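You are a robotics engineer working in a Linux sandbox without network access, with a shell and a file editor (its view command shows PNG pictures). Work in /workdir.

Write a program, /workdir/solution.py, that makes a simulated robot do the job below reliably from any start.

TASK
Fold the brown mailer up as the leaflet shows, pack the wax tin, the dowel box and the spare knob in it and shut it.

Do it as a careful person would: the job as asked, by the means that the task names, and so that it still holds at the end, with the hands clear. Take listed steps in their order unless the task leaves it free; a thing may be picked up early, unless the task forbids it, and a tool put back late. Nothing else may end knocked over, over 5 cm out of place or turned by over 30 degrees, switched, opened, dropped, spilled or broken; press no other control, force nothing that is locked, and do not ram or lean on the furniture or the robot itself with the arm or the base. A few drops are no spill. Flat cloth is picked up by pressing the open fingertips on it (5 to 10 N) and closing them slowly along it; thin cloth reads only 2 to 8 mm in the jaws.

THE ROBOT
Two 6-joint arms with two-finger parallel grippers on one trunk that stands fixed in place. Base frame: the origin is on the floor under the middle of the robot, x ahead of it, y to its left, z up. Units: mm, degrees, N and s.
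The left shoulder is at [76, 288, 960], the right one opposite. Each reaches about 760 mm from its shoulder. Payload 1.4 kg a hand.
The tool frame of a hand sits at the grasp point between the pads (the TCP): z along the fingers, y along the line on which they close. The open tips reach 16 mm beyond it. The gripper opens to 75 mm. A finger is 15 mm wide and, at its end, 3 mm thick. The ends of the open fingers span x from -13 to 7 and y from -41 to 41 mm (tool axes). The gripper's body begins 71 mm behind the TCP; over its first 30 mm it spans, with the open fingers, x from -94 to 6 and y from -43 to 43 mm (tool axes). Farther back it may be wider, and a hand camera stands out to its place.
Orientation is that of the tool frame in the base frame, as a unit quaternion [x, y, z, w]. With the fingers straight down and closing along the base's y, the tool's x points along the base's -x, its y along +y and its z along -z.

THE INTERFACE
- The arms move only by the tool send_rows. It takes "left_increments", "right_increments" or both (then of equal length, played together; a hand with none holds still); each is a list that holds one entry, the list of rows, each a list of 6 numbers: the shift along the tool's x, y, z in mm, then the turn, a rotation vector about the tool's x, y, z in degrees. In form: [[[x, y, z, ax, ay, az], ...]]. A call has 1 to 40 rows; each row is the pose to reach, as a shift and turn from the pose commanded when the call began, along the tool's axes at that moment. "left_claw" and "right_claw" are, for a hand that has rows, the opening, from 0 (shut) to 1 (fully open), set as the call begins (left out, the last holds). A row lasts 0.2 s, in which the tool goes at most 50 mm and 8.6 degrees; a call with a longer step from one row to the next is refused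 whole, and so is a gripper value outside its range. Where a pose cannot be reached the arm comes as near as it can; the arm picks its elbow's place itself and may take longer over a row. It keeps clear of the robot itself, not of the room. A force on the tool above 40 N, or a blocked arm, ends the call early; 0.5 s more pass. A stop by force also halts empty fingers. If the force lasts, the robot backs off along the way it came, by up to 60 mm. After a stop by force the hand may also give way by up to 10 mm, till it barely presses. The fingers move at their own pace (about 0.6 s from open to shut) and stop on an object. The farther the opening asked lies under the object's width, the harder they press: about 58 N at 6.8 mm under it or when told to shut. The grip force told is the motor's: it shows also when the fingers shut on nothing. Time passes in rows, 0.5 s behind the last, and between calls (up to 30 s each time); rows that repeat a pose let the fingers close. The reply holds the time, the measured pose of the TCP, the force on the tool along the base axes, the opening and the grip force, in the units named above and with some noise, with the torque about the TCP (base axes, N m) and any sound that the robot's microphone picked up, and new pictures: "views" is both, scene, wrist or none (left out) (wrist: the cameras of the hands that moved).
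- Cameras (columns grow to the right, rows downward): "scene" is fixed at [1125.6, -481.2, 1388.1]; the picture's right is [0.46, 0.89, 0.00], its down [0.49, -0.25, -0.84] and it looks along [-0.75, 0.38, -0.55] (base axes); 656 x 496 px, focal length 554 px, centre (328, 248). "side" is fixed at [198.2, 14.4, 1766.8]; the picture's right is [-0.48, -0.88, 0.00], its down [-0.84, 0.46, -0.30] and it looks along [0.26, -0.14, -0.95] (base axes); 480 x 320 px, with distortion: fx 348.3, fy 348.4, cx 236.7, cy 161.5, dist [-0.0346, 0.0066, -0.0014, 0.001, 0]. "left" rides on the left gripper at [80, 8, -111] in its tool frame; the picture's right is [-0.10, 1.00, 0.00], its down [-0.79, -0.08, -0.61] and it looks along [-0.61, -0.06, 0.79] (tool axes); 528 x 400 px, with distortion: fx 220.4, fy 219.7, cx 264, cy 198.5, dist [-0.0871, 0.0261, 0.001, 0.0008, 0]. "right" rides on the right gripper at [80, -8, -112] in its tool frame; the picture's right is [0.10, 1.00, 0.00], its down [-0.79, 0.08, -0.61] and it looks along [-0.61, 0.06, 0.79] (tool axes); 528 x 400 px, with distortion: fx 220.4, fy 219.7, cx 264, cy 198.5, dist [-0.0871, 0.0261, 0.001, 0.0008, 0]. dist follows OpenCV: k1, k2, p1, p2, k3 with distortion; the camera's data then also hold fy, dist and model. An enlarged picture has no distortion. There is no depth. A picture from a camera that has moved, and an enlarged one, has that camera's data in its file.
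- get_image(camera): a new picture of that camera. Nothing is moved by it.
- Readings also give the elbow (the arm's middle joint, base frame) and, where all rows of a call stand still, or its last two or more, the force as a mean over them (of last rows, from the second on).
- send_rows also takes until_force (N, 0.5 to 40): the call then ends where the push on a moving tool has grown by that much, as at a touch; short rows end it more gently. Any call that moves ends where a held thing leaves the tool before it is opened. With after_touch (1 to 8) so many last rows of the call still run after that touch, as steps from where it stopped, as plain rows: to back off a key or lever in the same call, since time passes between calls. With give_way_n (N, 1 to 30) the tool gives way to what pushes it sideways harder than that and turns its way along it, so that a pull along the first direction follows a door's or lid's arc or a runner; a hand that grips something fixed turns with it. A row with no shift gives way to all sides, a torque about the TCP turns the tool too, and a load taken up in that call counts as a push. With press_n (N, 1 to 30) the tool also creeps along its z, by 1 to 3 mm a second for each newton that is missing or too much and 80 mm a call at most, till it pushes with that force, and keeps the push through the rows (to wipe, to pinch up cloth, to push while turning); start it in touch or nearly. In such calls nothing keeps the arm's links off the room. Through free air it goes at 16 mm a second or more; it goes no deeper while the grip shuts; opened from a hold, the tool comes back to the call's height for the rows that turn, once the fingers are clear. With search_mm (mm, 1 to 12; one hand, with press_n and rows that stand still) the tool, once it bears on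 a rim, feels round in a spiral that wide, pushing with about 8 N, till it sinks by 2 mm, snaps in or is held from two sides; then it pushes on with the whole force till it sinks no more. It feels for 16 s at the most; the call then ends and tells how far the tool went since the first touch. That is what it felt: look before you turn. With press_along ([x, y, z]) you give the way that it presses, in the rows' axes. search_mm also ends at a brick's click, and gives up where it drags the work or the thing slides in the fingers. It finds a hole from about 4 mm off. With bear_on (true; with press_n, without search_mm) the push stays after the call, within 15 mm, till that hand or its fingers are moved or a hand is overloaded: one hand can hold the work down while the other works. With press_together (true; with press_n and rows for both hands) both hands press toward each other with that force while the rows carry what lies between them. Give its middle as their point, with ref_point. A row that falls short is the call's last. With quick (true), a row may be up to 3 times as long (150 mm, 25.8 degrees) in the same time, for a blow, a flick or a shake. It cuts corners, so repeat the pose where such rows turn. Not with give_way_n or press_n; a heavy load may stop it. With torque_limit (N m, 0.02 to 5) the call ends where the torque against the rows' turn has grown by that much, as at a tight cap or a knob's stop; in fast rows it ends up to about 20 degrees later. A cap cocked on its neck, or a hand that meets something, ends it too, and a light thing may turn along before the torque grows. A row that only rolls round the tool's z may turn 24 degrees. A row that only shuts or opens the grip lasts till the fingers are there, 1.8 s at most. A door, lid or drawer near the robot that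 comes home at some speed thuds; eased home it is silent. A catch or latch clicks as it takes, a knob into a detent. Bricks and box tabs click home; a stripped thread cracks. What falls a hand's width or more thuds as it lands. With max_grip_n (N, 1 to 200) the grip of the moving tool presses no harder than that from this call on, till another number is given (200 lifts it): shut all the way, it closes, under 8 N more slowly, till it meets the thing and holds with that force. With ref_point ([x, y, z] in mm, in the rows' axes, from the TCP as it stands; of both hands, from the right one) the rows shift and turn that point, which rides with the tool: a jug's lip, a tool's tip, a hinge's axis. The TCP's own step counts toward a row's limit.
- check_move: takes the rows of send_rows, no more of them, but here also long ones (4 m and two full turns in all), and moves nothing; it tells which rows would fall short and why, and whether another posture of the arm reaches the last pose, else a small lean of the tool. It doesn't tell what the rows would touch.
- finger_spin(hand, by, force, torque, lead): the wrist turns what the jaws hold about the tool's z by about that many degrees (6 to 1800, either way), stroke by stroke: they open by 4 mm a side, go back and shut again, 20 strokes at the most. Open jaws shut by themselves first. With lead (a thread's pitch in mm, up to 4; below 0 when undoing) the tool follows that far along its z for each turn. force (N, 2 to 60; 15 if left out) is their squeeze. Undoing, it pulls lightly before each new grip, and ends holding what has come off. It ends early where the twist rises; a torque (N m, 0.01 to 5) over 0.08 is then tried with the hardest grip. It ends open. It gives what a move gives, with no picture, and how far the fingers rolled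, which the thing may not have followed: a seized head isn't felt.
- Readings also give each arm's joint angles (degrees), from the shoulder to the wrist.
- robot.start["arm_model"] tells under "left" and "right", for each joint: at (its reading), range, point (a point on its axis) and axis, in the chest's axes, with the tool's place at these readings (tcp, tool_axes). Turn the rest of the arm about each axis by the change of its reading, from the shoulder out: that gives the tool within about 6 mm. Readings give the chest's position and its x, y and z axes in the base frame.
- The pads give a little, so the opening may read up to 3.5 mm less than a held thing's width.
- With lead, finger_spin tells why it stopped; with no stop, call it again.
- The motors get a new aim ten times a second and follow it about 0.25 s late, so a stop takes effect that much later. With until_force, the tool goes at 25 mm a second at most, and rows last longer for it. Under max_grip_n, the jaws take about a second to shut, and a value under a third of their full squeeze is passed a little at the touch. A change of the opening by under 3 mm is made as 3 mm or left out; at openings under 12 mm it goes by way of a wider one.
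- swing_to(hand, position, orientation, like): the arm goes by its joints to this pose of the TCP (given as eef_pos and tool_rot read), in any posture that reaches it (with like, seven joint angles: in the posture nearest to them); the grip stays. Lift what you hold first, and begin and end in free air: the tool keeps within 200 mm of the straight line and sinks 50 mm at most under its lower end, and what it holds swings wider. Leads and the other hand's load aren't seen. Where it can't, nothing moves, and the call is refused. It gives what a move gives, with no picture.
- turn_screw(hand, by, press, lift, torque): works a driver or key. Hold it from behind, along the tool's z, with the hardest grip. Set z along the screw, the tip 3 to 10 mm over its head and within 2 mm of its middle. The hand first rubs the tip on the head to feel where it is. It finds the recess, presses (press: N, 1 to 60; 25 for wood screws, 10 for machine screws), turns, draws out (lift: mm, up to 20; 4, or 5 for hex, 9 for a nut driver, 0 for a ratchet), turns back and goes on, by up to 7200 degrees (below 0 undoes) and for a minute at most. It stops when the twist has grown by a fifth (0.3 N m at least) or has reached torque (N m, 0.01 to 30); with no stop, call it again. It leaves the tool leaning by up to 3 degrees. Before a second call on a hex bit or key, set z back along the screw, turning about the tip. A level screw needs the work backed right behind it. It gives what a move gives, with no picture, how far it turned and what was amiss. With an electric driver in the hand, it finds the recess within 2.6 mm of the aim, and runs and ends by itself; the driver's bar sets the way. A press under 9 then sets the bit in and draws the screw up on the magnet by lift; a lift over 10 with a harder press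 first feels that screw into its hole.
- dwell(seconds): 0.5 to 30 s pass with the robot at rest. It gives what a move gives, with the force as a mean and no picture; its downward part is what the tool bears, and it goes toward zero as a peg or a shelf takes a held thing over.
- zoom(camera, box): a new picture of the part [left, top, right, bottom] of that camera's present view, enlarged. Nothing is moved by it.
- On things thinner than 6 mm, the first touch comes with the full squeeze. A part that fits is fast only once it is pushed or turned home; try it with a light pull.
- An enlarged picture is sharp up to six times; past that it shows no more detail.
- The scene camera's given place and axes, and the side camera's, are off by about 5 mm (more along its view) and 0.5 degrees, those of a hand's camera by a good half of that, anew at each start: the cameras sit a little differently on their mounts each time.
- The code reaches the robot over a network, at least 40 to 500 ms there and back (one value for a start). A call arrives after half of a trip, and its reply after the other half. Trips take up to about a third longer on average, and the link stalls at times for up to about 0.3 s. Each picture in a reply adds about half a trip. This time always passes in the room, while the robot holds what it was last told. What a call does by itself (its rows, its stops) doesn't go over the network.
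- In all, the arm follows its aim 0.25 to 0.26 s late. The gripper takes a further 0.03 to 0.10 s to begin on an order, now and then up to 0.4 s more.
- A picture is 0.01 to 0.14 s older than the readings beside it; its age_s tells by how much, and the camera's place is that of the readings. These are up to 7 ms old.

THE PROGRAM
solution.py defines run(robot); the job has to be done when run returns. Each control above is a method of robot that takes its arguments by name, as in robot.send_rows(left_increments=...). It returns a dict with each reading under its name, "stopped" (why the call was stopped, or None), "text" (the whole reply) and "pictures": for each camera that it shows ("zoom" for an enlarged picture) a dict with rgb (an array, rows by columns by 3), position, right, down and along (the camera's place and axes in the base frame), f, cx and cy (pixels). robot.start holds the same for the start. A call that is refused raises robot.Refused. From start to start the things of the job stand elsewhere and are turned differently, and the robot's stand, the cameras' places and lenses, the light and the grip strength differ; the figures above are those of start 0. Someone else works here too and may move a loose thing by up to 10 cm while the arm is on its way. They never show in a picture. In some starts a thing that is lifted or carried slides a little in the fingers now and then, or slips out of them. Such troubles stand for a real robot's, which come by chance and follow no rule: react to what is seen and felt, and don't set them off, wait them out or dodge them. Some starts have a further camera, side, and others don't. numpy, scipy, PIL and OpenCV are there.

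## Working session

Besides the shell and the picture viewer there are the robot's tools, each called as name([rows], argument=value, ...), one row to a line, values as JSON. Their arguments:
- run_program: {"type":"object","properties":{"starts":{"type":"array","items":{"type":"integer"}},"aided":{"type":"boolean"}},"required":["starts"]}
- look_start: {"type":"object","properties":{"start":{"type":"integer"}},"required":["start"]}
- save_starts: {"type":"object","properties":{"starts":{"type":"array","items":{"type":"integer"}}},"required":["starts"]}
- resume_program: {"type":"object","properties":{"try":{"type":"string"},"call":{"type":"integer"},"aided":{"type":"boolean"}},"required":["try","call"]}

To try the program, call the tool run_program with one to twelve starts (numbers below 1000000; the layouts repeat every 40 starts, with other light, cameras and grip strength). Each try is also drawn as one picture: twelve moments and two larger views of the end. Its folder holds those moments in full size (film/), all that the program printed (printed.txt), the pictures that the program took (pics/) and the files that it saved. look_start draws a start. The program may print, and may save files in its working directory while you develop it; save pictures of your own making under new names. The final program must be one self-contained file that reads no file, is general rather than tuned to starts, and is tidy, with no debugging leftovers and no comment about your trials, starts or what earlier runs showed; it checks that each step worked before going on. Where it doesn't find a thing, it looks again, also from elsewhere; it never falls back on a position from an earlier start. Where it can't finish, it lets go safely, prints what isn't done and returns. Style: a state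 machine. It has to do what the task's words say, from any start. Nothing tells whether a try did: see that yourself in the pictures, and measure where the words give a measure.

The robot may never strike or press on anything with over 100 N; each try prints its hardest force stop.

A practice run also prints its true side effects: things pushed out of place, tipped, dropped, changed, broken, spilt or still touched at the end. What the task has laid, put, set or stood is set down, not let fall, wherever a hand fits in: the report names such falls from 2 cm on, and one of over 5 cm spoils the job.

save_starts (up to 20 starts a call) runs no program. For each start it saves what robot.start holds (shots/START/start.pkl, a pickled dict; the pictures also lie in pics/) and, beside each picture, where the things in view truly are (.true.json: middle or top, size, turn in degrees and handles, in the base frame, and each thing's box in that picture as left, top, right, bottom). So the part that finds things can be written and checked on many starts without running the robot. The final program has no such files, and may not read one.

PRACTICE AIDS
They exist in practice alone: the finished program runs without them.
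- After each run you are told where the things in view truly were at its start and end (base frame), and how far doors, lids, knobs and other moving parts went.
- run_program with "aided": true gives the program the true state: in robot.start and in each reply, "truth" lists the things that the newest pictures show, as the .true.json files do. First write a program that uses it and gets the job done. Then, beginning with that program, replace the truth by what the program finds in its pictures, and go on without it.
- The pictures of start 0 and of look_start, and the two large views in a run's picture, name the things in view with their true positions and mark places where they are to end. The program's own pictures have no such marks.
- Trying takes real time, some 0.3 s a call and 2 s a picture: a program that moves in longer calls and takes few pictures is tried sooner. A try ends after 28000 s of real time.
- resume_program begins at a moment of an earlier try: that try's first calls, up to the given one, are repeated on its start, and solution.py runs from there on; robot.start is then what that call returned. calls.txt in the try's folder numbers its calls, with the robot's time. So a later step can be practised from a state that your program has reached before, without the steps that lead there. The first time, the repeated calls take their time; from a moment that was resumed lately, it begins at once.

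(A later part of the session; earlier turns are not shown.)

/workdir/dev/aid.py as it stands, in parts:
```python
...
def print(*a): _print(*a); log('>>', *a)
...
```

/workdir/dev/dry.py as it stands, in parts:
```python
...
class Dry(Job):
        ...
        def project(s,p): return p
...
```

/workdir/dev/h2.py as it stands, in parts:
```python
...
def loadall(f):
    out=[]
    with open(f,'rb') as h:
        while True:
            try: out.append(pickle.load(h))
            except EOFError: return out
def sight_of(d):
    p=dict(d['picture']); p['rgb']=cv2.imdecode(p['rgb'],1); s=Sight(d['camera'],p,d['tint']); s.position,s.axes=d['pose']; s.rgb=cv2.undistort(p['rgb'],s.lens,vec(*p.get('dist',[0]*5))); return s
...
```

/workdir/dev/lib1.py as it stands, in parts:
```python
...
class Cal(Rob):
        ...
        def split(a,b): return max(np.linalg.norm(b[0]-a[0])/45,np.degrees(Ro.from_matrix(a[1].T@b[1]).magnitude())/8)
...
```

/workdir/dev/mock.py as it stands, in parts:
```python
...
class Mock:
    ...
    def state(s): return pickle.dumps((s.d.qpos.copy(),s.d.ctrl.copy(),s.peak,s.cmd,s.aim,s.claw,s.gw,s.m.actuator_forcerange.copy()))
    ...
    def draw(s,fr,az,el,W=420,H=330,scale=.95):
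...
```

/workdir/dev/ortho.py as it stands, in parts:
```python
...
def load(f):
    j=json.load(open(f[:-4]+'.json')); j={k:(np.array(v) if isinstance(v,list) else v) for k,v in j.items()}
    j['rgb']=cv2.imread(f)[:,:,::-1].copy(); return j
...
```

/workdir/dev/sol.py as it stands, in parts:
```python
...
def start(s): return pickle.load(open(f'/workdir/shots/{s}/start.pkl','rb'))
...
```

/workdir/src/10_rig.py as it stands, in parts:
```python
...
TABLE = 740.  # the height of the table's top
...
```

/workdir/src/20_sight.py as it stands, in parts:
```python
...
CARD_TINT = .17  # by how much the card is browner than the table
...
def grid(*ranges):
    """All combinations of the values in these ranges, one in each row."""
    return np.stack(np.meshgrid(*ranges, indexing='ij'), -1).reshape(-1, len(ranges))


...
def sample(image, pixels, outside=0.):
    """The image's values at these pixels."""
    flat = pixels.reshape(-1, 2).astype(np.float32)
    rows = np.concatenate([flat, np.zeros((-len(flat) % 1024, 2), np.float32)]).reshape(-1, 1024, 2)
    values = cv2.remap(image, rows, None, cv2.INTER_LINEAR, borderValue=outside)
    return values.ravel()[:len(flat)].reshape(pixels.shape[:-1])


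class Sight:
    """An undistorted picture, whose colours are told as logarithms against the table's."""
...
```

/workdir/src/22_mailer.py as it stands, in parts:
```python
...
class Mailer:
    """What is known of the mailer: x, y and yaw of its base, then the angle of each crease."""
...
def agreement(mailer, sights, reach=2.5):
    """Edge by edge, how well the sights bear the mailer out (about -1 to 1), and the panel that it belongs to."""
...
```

```bash
cd /workdir/dev && cat > t9.py <<'E'
from h2 import *
for run,a,b in (('080_start56',354,361),('080_start58',399,406),('080_start59',412,419)):
    M=loadall(f'/workdir/runs/{run}/moves.pkl'); print(run)
    for m in M:
        if a-3<=m[0]<=b: print(' ',m[0],m[1],m[2],'read',m[4][0],'sent',m[5][0],'F',m[8],'z',m[4][1][:,2].round(2).tolist())
E
python t9.py; ls /workdir/runs/080_start58/film; grep -A0 -n "^35[4-9]\|^36[0-2]" /workdir/runs/080_start56/calls.txt
```

```text
080_start56
  351 raise_side.move right read [ 390.  -141.4  786.6] sent [ 390.2 -140.3  787.5] F [ 1.   0.  -1.5] z [0.2, 0.85, -0.49]
  351 raise_side.move left read [412.6  93.  760.6] sent [397.5 100.5 750.9] F [-2.4  1.1  9.8] z [0.61, -0.03, -0.79]
  352 raise_side.go right read [ 388.7 -115.8  807.7] sent [ 388.8 -114.1  809.1] F [ 1.8 -0.3 -0.7] z [0.47, 0.62, -0.63]
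  353 raise_side.go right read [ 391.8 -115.2  824.6] sent [ 392.8 -113.5  825.5] F [ 0.1 -0.6 -1.2] z [0.52, 0.48, -0.71]
  354 raise_side.go right read [392.1 -82.1 810.7] sent [391.4 -80.8 810.3] F [-1.1 -1.6  2.6] z [0.56, 0.36, -0.75]
  355 latch_side.go right read [390.7 -73.3 773.5] sent [386.9 -77.2 770.9] F [-0.5 -0.4  1. ] z [0.6, 0.01, -0.8]
  356 latch_side.go right read [390.1 -78.7 774.1] sent [390.1 -78.7 774.1] F [-0.2 -0.8 -0.4] z [0.6, -0.02, -0.8]
  357 release.grip left read [414.6  91.6 762.1] sent [415.3  93.5 762.1] F [-0.1  0.2  1.6] z [0.62, -0.02, -0.78]
  358 release.shift left read [380.1  92.7 830. ] sent [381.9  93.3 830.8] F [ 0.1  0.1 -1.3] z [0.62, -0.02, -0.79]
  359 release.grip right read [389.7 -77.  773.4] sent [390.1 -78.  773.5] F [-0.9 -0.9  1.2] z [0.6, -0.01, -0.8]
  360 release.shift right read [359.6 -77.6 842.6] sent [359.4 -77.8 844.4] F [ 0.4 -0.2 -0.8] z [0.6, -0.01, -0.8]
  361 <lambda>.swing_apart left read [ 299.6  195.5 1046.7] sent [ 298.3  195.5 1047.8] F [ 0.3  0.1 -1. ] z [0.23, -0.42, -0.88]
  361 <lambda>.swing_apart right read [ 300.6 -156.5 1045.8] sent [ 300.9 -157.1 1047.2] F [ 1.3 -0.4 -1.6] z [0.25, 0.41, -0.88]
080_start58
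  396 raise_side.move right read [ 374.4 -140.2  782.1] sent [ 375.  -139.3  783.6] F [ 1.2 -0.8 -0.4] z [0.21, 0.84, -0.5]
  396 raise_side.move left read [409.4 105.1 752. ] sent [394.7 111.9 743.1] F [-3.4  2.3 10.1] z [0.57, -0.05, -0.82]
  397 raise_side.go right read [ 372.6 -116.8  794.3] sent [ 373.2 -116.   796.2] F [ 0.7 -1.1 -1.3] z [0.44, 0.58, -0.69]
  398 raise_side.go right read [ 375.3 -118.5  810.3] sent [ 376.3 -117.2  811.5] F [-0.1 -0.6 -0.7] z [0.48, 0.42, -0.77]
  399 raise_side.go right read [378.9 -87.8 796.7] sent [377.7 -87.7 795.6] F [-1.2 -1.2  2.1] z [0.52, 0.3, -0.8]
  400 latch_side.go right read [377.  -84.1 761.6] sent [374.5 -88.1 759.7] F [-0.9  0.3  1.3] z [0.54, -0.08, -0.84]
  401 latch_side.go right read [376.  -88.2 761.4] sent [376.  -88.2 761.4] F [-0.5 -1.4  0.5] z [0.54, -0.09, -0.84]
  402 release.grip left read [411.6 103.7 753.7] sent [412.  105.6 753.8] F [-0.9  0.7  1.9] z [0.58, -0.05, -0.81]
  403 release.shift left read [378.  107.8 821.5] sent [378.8 108.8 822. ] F [ 0.2 -0.9 -0.7] z [0.58, -0.04, -0.82]
  404 release.grip right read [375.8 -88.  760.6] sent [375.8 -87.6 760.8] F [-0.6 -0.2 -0.6] z [0.53, -0.09, -0.84]
  405 release.shift right read [344.3 -87.6 829.7] sent [346.  -86.5 831.9] F [ 0.8  0.2 -0.8] z [0.53, -0.08, -0.84]
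  406 <lambda>.swing_apart left read [ 292.1  198.  1040.5] sent [ 289.2  199.3 1040.8] F [ 1.1  0.1 -0.2] z [0.17, -0.42, -0.89]
  406 <lambda>.swing_apart right read [ 289.5 -165.4 1036.3] sent [ 288.6 -165.2 1037.3] F [-1.1 -0.6 -1.2] z [0.17, 0.38, -0.91]
080_start59
  409 raise_side.move right read [ 401.1 -141.4  791. ] sent [ 401.  -140.7  792.3] F [ 1.4  0.2 -0.5] z [0.2, 0.86, -0.46]
  409 raise_side.move left read [417.9  92.4 759.7] sent [400.5 100.5 747.5] F [-1.5  2.1 10.5] z [0.61, -0.04, -0.79]
  410 raise_side.go right read [ 399.4 -113.4  816. ] sent [ 399.6 -111.3  818.7] F [ 0.  -0.3  0.2] z [0.47, 0.65, -0.59]
  411 raise_side.go right read [ 403.2 -110.7  834.1] sent [ 403.7 -109.2  835.2] F [ 1.7 -0.7 -1.3] z [0.54, 0.53, -0.66]
  412 raise_side.go right read [402.3 -74.9 820.5] sent [400.8 -74.4 819.3] F [-0.4 -2.2  1.6] z [0.58, 0.42, -0.7]
  413 latch_side.go right read [397.7 -65.  779.7] sent [394.9 -68.6 776.6] F [-0.1 -0.1  1.6] z [0.63, 0.07, -0.78]
  414 latch_side.go right read [398.4 -71.4 780.2] sent [398.4 -71.4 780.2] F [ 0.1 -0.9 -0.2] z [0.63, 0.05, -0.77]
  415 release.grip left read [420.9  91.3 761.8] sent [421.2  92.3 761.7] F [ 0.4 -0.5  1.6] z [0.62, -0.04, -0.78]
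  416 release.shift left read [385.9  91.4 827.3] sent [386.7  91.2 829.9] F [ 2.  -0.7 -0.1] z [0.61, -0.04, -0.79]
  417 release.grip right read [398.3 -70.1 778.4] sent [398.6 -70.8 778. ] F [-0.5 -0.5  1. ] z [0.63, 0.06, -0.78]
  418 release.shift right read [365.6 -69.9 847. ] sent [366.7 -70.5 848.8] F [ 0.7  2.1 -0.4] z [0.62, 0.06, -0.78]
  419 <lambda>.swing_apart left read [ 306.2  191.7 1045.5] sent [ 305.3  192.2 1047.4] F [-0.1 -0.8  0.4] z [0.22, -0.46, -0.86]
  419 <lambda>.swing_apart right read [ 310.4 -146.7 1055. ] sent [ 309.1 -146.5 1055.2] F [-0.6 -0.2 -0.8] z [0.28, 0.45, -0.85]
00_0s.png
01_36s.png
02_77s.png
03_99s.png
04_140s.png
05_199s.png
06_279s.png
07_389s.png
08_555s.png
09_653s.png
10_739s.png
11_767s.png
354:354 645.2 s send_rows
355:355 647.1 s send_rows
356:356 648.1 s send_rows
357:357 649.4 s send_rows
358:358 650.6 s send_rows
359:359 651.9 s send_rows
360:360 653.2 s send_rows
361:361 656.7 s send_rows
362:362 658.2 s send_rows
```

View /workdir/runs/080_start58/film.png

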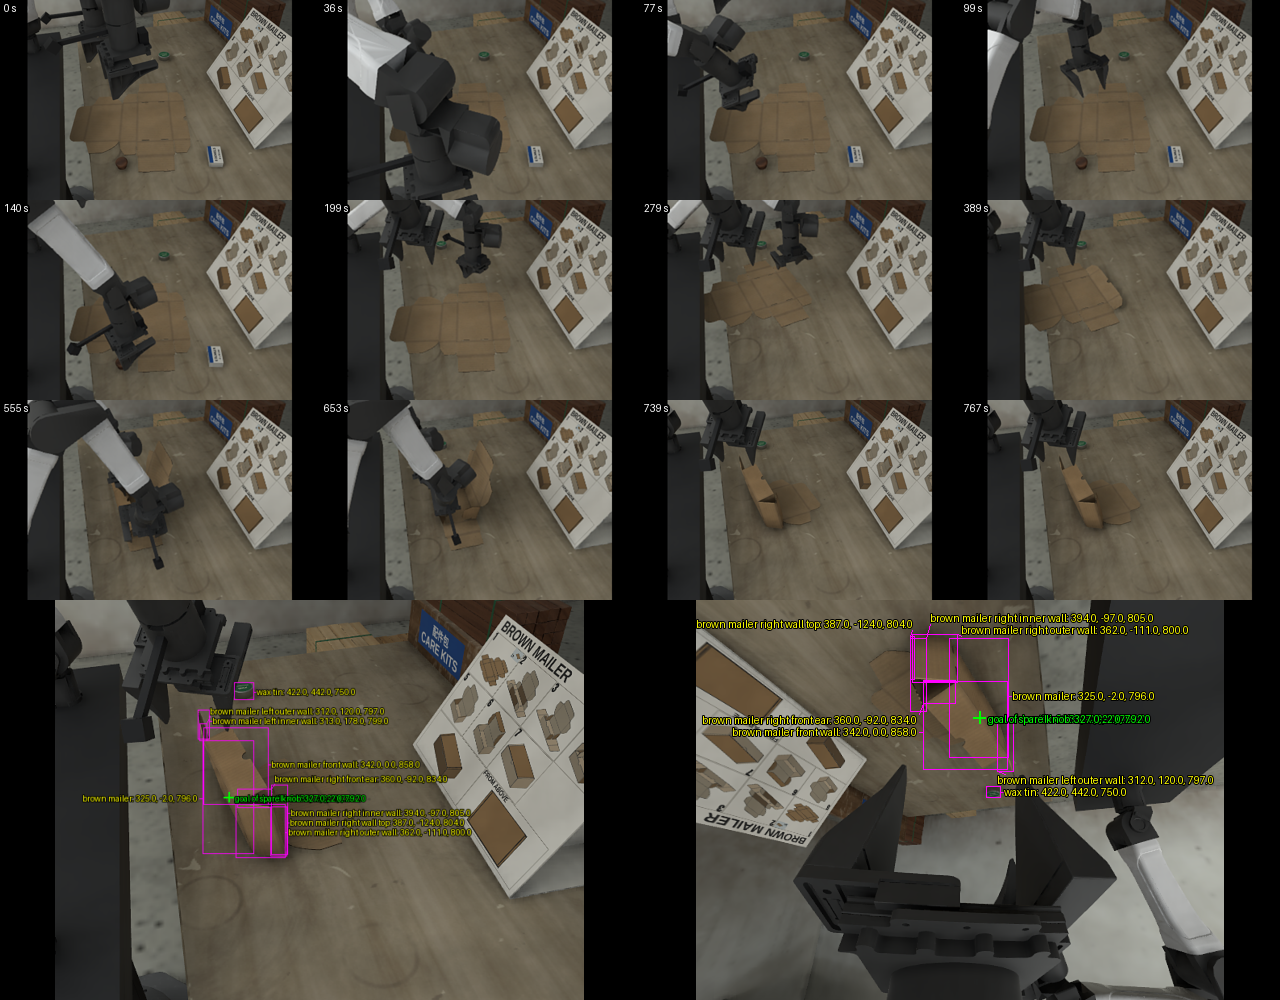

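```bash
cd /workdir; echo "## 45"; grep -v "^  \." runs/080_start45/log.txt | cut -c1-190; echo "## 61"; grep -v "release\." runs/080_start61/log.txt | awk '/STATE clear/{n=NR} {a[NR]=$0} END{for(i=n-1;i<=n+14;i++) print a[i]}' | cut -c1-200; echo "## 57"; grep -v "release\.\|^LOOK" runs/080_start57/log.txt | cut -c1-150 | head -70
```

```text
## 45
STATE survey 0..8 t11 real23
STATE calibrate 8..88 t146 real125
cal edge 168.0 Counter({'left': 20, 'right': 20, 'side': 2}) miss [1.9 2.9 3.5]
  thing spare knob 4 226,-476,0 [ -8.  -13.8] 
  thing wax tin 4 508,42,0 [3.5 6.5] 
  thing dowel box 4 348,-462,308 [6.5 2.5] yaw3
  thing wax tin 1 506,40,0 [1.  4.8] 
STATE clear 88..104 t178 real155
LOOK 1 n110 t182 q0.31 375,-170,63.8 d[3.5 3.4 0.8] (0s)
LOOK 2 n116 t186 q0.34 374,-170,63.8 d[3.3 2.8 0.8] (0s)
LOOK 3 n122 t195 q0.43 374,-170,63.8 offset[2.7 3.3 0.8] d[0. 0. 0.] (0s)
STATE clear 104..122 t195 real182
LOOK 4 n134 t227 q0.30 364,90,94.0 d[-0.1 -2.  -0.8] (0s)
LOOK 5 n140 t230 q0.32 364,91,94.0 d[ 0.1 -1.6 -0.8] (0s)
LOOK 6 n146 t240 q0.33 362,91,94.0 d[-1.9 -1.4 -0.8] (0s)
LOOK 7 n152 t250 q0.29 364,92,94.0 d[ 0.3 -0.7 -0.8] (0s)
STATE align 122..152 t250 real258
>> Not done: could not find the mailer; the mailer is not packed and shut.
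END n154 t259 real262
## 61
LOOK 1 n114 t157 q0.89 445,-89,-144.5 offset[-2.1  2.   0.5] d[0. 0. 0.] (0s)
STATE clear 108..114 t157 real151
   text 115  left hand out of reach, approached as far as the arm can: row 9 (row 9: the arm would meet the other arm; shor
  . 115 drag.press_down l w0 e[0 0 0] F[-1  1  0] 
STATE align 114..115 t164 real159
>> In "align": a move was stopped (out of reach).
   text 117  left hand out of reach, approached as far as the arm can: row 1 (row 1: the arm would meet the other arm; shor
LOOK 2 n127 t173 q0.90 445,-89,-144.4 d[0.3 0.3 0.1] (0s)
   text 128  left hand out of reach, approached as far as the arm can: row 9 (row 9: the arm would meet the other arm; shor
  . 128 drag.press_down l w0 e[0 0 0] F[-2  2  0] 
STATE align 127..128 t180 real175
>> In "align": a move was stopped (out of reach).
   text 130  left hand out of reach, approached as far as the arm can: row 1 (row 1: the arm would meet the other arm; shor
LOOK 3 n140 t189 q0.88 446,-88,-144.4 d[0.7 0.6 0.1] (0s)
   text 141  left hand out of reach, approached as far as the arm can: row 9 (row 9: the arm would meet the other arm; shor
  . 141 drag.press_down l w0 e[0 0 0] F[-1  2  0] 
## 57
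STATE calibrate 0..82 t117 real104
cal edge 216.0 Counter({'right': 20, 'left': 20, 'scene': 2, 'side': 2}) miss [1.6 2.8 3.3]
  thing spare knob 4 684,-140,0 [-6.5 -1.5] 
  thing wax tin 4 498,306,0 [-5.8 -0.5] 
  thing dowel box 4 357,-313,-4 [-7.8 -1. ] yaw-0
  . 90 fetch.go r w75 e[0 1 1] F[0 0 1] 
  thing spare knob 1 674,-145,0 [-16.5  -5.8] 
  . 92 pick_up.go r w75 e[-1  0  1] F[1 0 2] 
  . 93 pick_up.grip r w0 e[0 0 0] F[0 1 0] 
STATE clear 82..93 t142 real134
>> In "clear": the jaws missed the thing.
  thing spare knob 4 697,-132,0 [1.  0.9] 
  . 111 fetch.go l w75 e[0 0 0] F[-2  0  1] 
  thing wax tin 1 498,305,0 [ 0.7 -0.4] 
  . 113 pick_up.go l w75 e[ 0  0 -1] F[-1  1  1] 
  . 114 pick_up.grip l w51 e[ 0  0 -1] F[2 0 1] 
  . 115 pick_up.go l w51 e[-2  0 -3] F[ 0  0 -2] 
  . 117 set_down.go l w51 e[0 1 0] F[-2 -2  1] 
  . 118 set_down.grip l w60 e[0 0 0] F[0 1 0] 
  . 119 set_down.go l w60 e[-1  0 -2] F[ 0  0 -1] 
STATE clear 103..119 t172 real159
  . 121 fetch.go r w75 e[ 1 -1  0] F[ 0 -1  1] 
  thing dowel box 1 357,-314,-2 [-0.5 -1.6] yaw1
  . 123 pick_up.go r w75 e[0 0 0] F[1 1 1] 
  . 124 pick_up.grip r w59 e[0 0 0] F[0 0 0] 
  . 125 pick_up.go r w59 e[ 0  0 -1] F[ 1  0 -1] 
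  . 127 set_down.go r w59 e[0 0 0] F[0 1 3] 
  . 128 set_down.grip r w68 e[0 0 0] F[ 1 -1  0] 
  . 129 set_down.go r w68 e[ 1  0 -2] F[ 0  0 -1] 
STATE clear 119..129 t188 real172
  . 131 fetch.go r w75 e[1 1 2] F[-2 -1  0] 
  thing spare knob 1 686,-137,0 [-10.   -4.1] 
  . 134 fetch.go r w75 e[1 1 0] F[-3  0  1] 
  thing spare knob 1 686,-138,0 [-9.8 -4.9] 
  . 136 pick_up.go r w75 e[0 0 1] F[0 0 0] 
  . 137 pick_up.grip r w0 e[1 0 0] F[1 0 0] 
STATE clear 129..137 t211 real196
>> In "clear": the jaws missed the thing.
  thing spare knob 4 705,-126,0 [-0.5  0.4] 
  . 157 fetch.go r w75 e[3 0 2] F[-2 -1  0] 
  thing spare knob 1 695,-129,0 [-10.5  -2.1] 
  . 159 pick_up.go r w75 e[ 0 -1  0] F[-5 -1  2] 
  . 160 pick_up.grip r w0 e[0 0 0] F[ 1  0 -1] 
STATE clear 149..160 t243 real224
>> In "clear": the jaws missed the thing.
  thing spare knob 4 715,-126,0 [-1.5 -1.9] 
STATE clear 170..176 t257 real244
>> In "clear": no hand gets at the spare knob.
  thing spare knob 4 715,-126,0 [-1.5 -1.9] 
STATE clear 184..190 t273 real256
>> Not done: could not set the spare knob aside; the mailer is not packed and shut.
END n192 t277 real258
```

```bash
cd /workdir/dev && cat > t9.py <<'E'
from h2 import *
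L=loadall('/workdir/runs/080_start45/looks.pkl'); d=L[3]; m=Mailer(); m.state[:]=d['after']
ims=[]
for x in d['sights']:
    s=sight_of(x); v,_=agreement(m,[s]); print(s.camera,s.table_tint,len(v),v.mean() if len(v) else 0)
    a=cv2.resize(s.rgb[...,::-1],(320,240)); b=cv2.resize(cv2.cvtColor(np.clip(128+s.tint*500,0,255).astype(np.uint8),cv2.COLOR_GRAY2BGR),(320,240)); c=cv2.resize(draw(m,s),(320,240)); ims.append(np.vstack([a,b,c]))
cv2.imwrite('/tmp/m.png',np.hstack(ims))
st=pickle.load(open('/workdir/runs/080_start45/start.pkl','rb')); s=Sight('scene',st['pictures']['scene']); print(s.table_tint); cv2.imwrite('/tmp/n.png',np.hstack([st['pictures']['scene']['rgb'][...,::-1],cv2.cvtColor(np.clip(128+s.tint*500,0,255).astype(np.uint8),cv2.COLOR_GRAY2BGR)]))
E
python t9.py
```

```text
left 0.22500000000000028 123 0.9201703398675726
right 0.17000000000000023 200 0.8259891940797158
scene -0.02499999999999994 232 -0.9386365076930094
side 0.22500000000000028 195 0.8554411435775526
-0.02499999999999994
```

View /tmp/m.png

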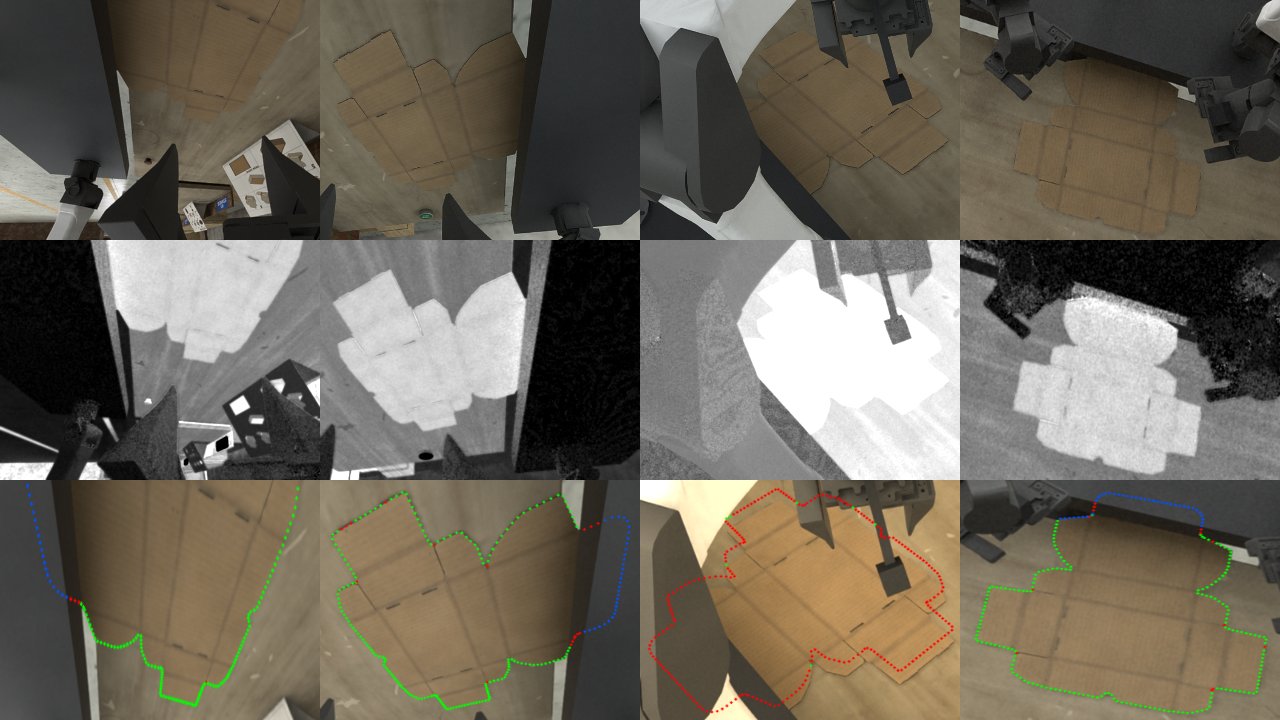

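View /tmp/n.png

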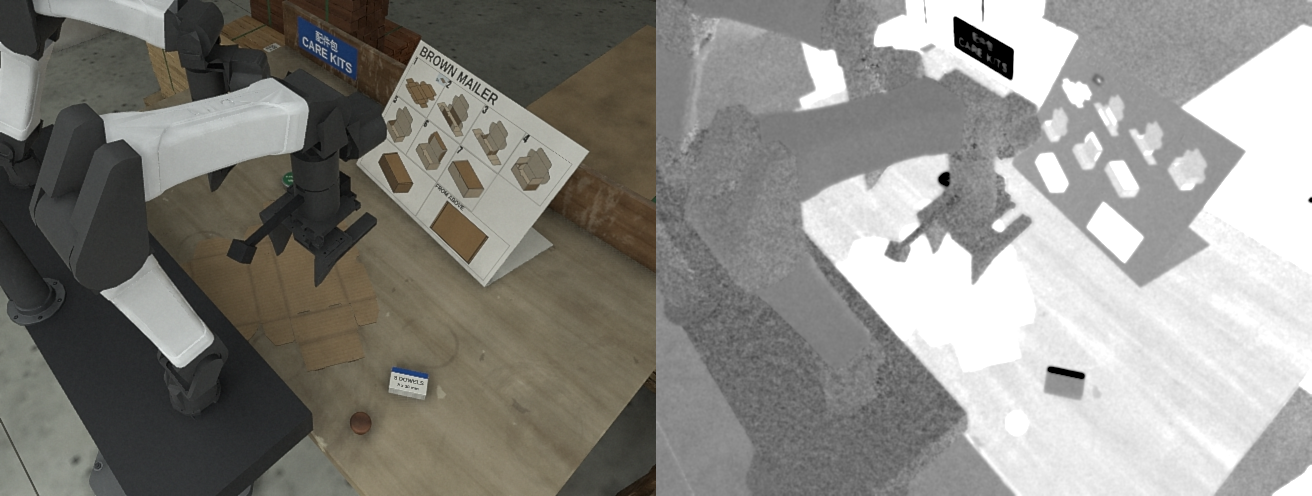

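```bash
cd /workdir/dev && cat > t9.py <<'E'
from h2 import *
fs=[f'/workdir/shots/{n}/start.pkl' for n in range(40)]+sorted(glob.glob('/workdir/runs/0[78][03]_*/start.pkl'))
out=[]
for f in fs:
    st=pickle.load(open(f,'rb'))
    for c,p in st['pictures'].items():
        got={}
        def ct(self,tint,light):
            pixels = self.project(grid(np.arange(320, 660, 6), np.arange(-500, 500, 6), [TABLE]))
            tints = sample(tint, pixels)[sample(light, pixels) > 3.8]
            levels = np.arange(-.1, .8, .005)[:, None]
            count = lambda level,w=.025: np.exp(-((tints - level) / w) ** 2).sum(1)
            s0=count(levels) + .7 * count(levels + CARD_TINT); got['old']=levels[np.argmax(s0),0]
            got['new']=levels[np.argmax(s0+count(levels-.24,.035)),0]
            got['grey']=np.median(tint[(light>2.8)&(tint<got['new']-.13)]); got['n']=len(tints); got['share']=np.mean(abs(tints-got['new'])<.05)
            return got['old']
        Sight.commonest_tint=ct; Sight(c,p); out.append((f.split('/')[3],c,got['old'],got['new'],got['grey'],got['n'],got['share']))
A=np.array([o[2:] for o in out]); np.set_printoptions(precision=3)
print(len(A),'new',np.percentile(A[:,1],(0,2,10,50,90,98,100)),'offset',np.percentile(A[:,1]-A[:,2],(0,2,10,50,90,98,100)))
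for o in out:
    if abs(o[2]-o[3])>.015 or not .17<o[3]-o[4]<.31 or o[6]<.25: print(o[:2],np.array(o[2:]))
E
python t9.py
```

```text
228 new [0.    0.1   0.155 0.225 0.325 0.462 0.62 ] offset [0.17  0.182 0.193 0.204 0.217 0.227 0.407]
('11', 'side') [   0.3      0.54     0.157 9375.       0.021]
('28', 'side') [   0.205    0.22     0.001 7616.       0.421]
('31', 'scene') [   0.315    0.555    0.211 9168.       0.004]
('31', 'right') [   0.335    0.57     0.292 7152.       0.03 ]
('36', 'side') [   0.26     0.5      0.093 8869.       0.021]
('073_start45', 'scene') [  -0.025    0.205   -0.016 8503.       0.372]
('080_start45', 'scene') [  -0.025    0.205   -0.016 8503.       0.373]
```

```bash
cd /workdir/dev && cat > t9.py <<'E'
from h2 import *
fs=[f'/workdir/shots/{n}/start.pkl' for n in range(40)]+sorted(glob.glob('/workdir/runs/0[78][03]_*/start.pkl'))
out=[]
for f in fs:
    st=pickle.load(open(f,'rb'))
    for c,p in st['pictures'].items():
        got={}
        def ct(self,tint,light):
            pixels = self.project(grid(np.arange(320, 660, 6), np.arange(-500, 500, 6), [TABLE]))
            tints = sample(tint, pixels)[sample(light, pixels) > 3.8]
            levels = np.arange(-.1, .8, .005)[:, None]
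            count = lambda level,w=.025: np.exp(-((tints - level) / w) ** 2).sum(1)
            s0=count(levels) + .7 * count(levels + CARD_TINT); got['old']=levels[np.argmax(s0),0]
            got['grey']=np.percentile(cv2.blur(tint,(9,9)),10)
            levels=got['grey']+np.arange(.13,.36,.005)[:,None]
            got['new']=levels[np.argmax(count(levels) + .7 * count(levels + CARD_TINT)),0]
            got['n']=len(tints); got['share']=np.mean(abs(tints-got['new'])<.05)
            return got['old']
        Sight.commonest_tint=ct; Sight(c,p); out.append((f.split('/')[3],c,got['old'],got['new'],got['grey'],got['n'],got['share']))
A=np.array([o[2:] for o in out]); np.set_printoptions(precision=3)
print(len(A),'new',np.percentile(A[:,1],(0,2,10,50,90,98,100)),'offset',np.percentile(A[:,1]-A[:,2],(0,2,10,50,90,98,100)))
for o in out:
    if abs(o[2]-o[3])>.015 or not .17<o[3]-o[4]<.31 or o[6]<.25: print(o[:2],np.array(o[2:]))
E
python t9.py
```

```text
228 new [-0.003  0.099  0.156  0.224  0.317  0.393  0.617] offset [0.195 0.205 0.21  0.225 0.24  0.245 0.255]
('073_start45', 'scene') [  -0.025    0.19    -0.055 8503.       0.375]
('080_start45', 'scene') [  -0.025    0.19    -0.055 8503.       0.375]
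```

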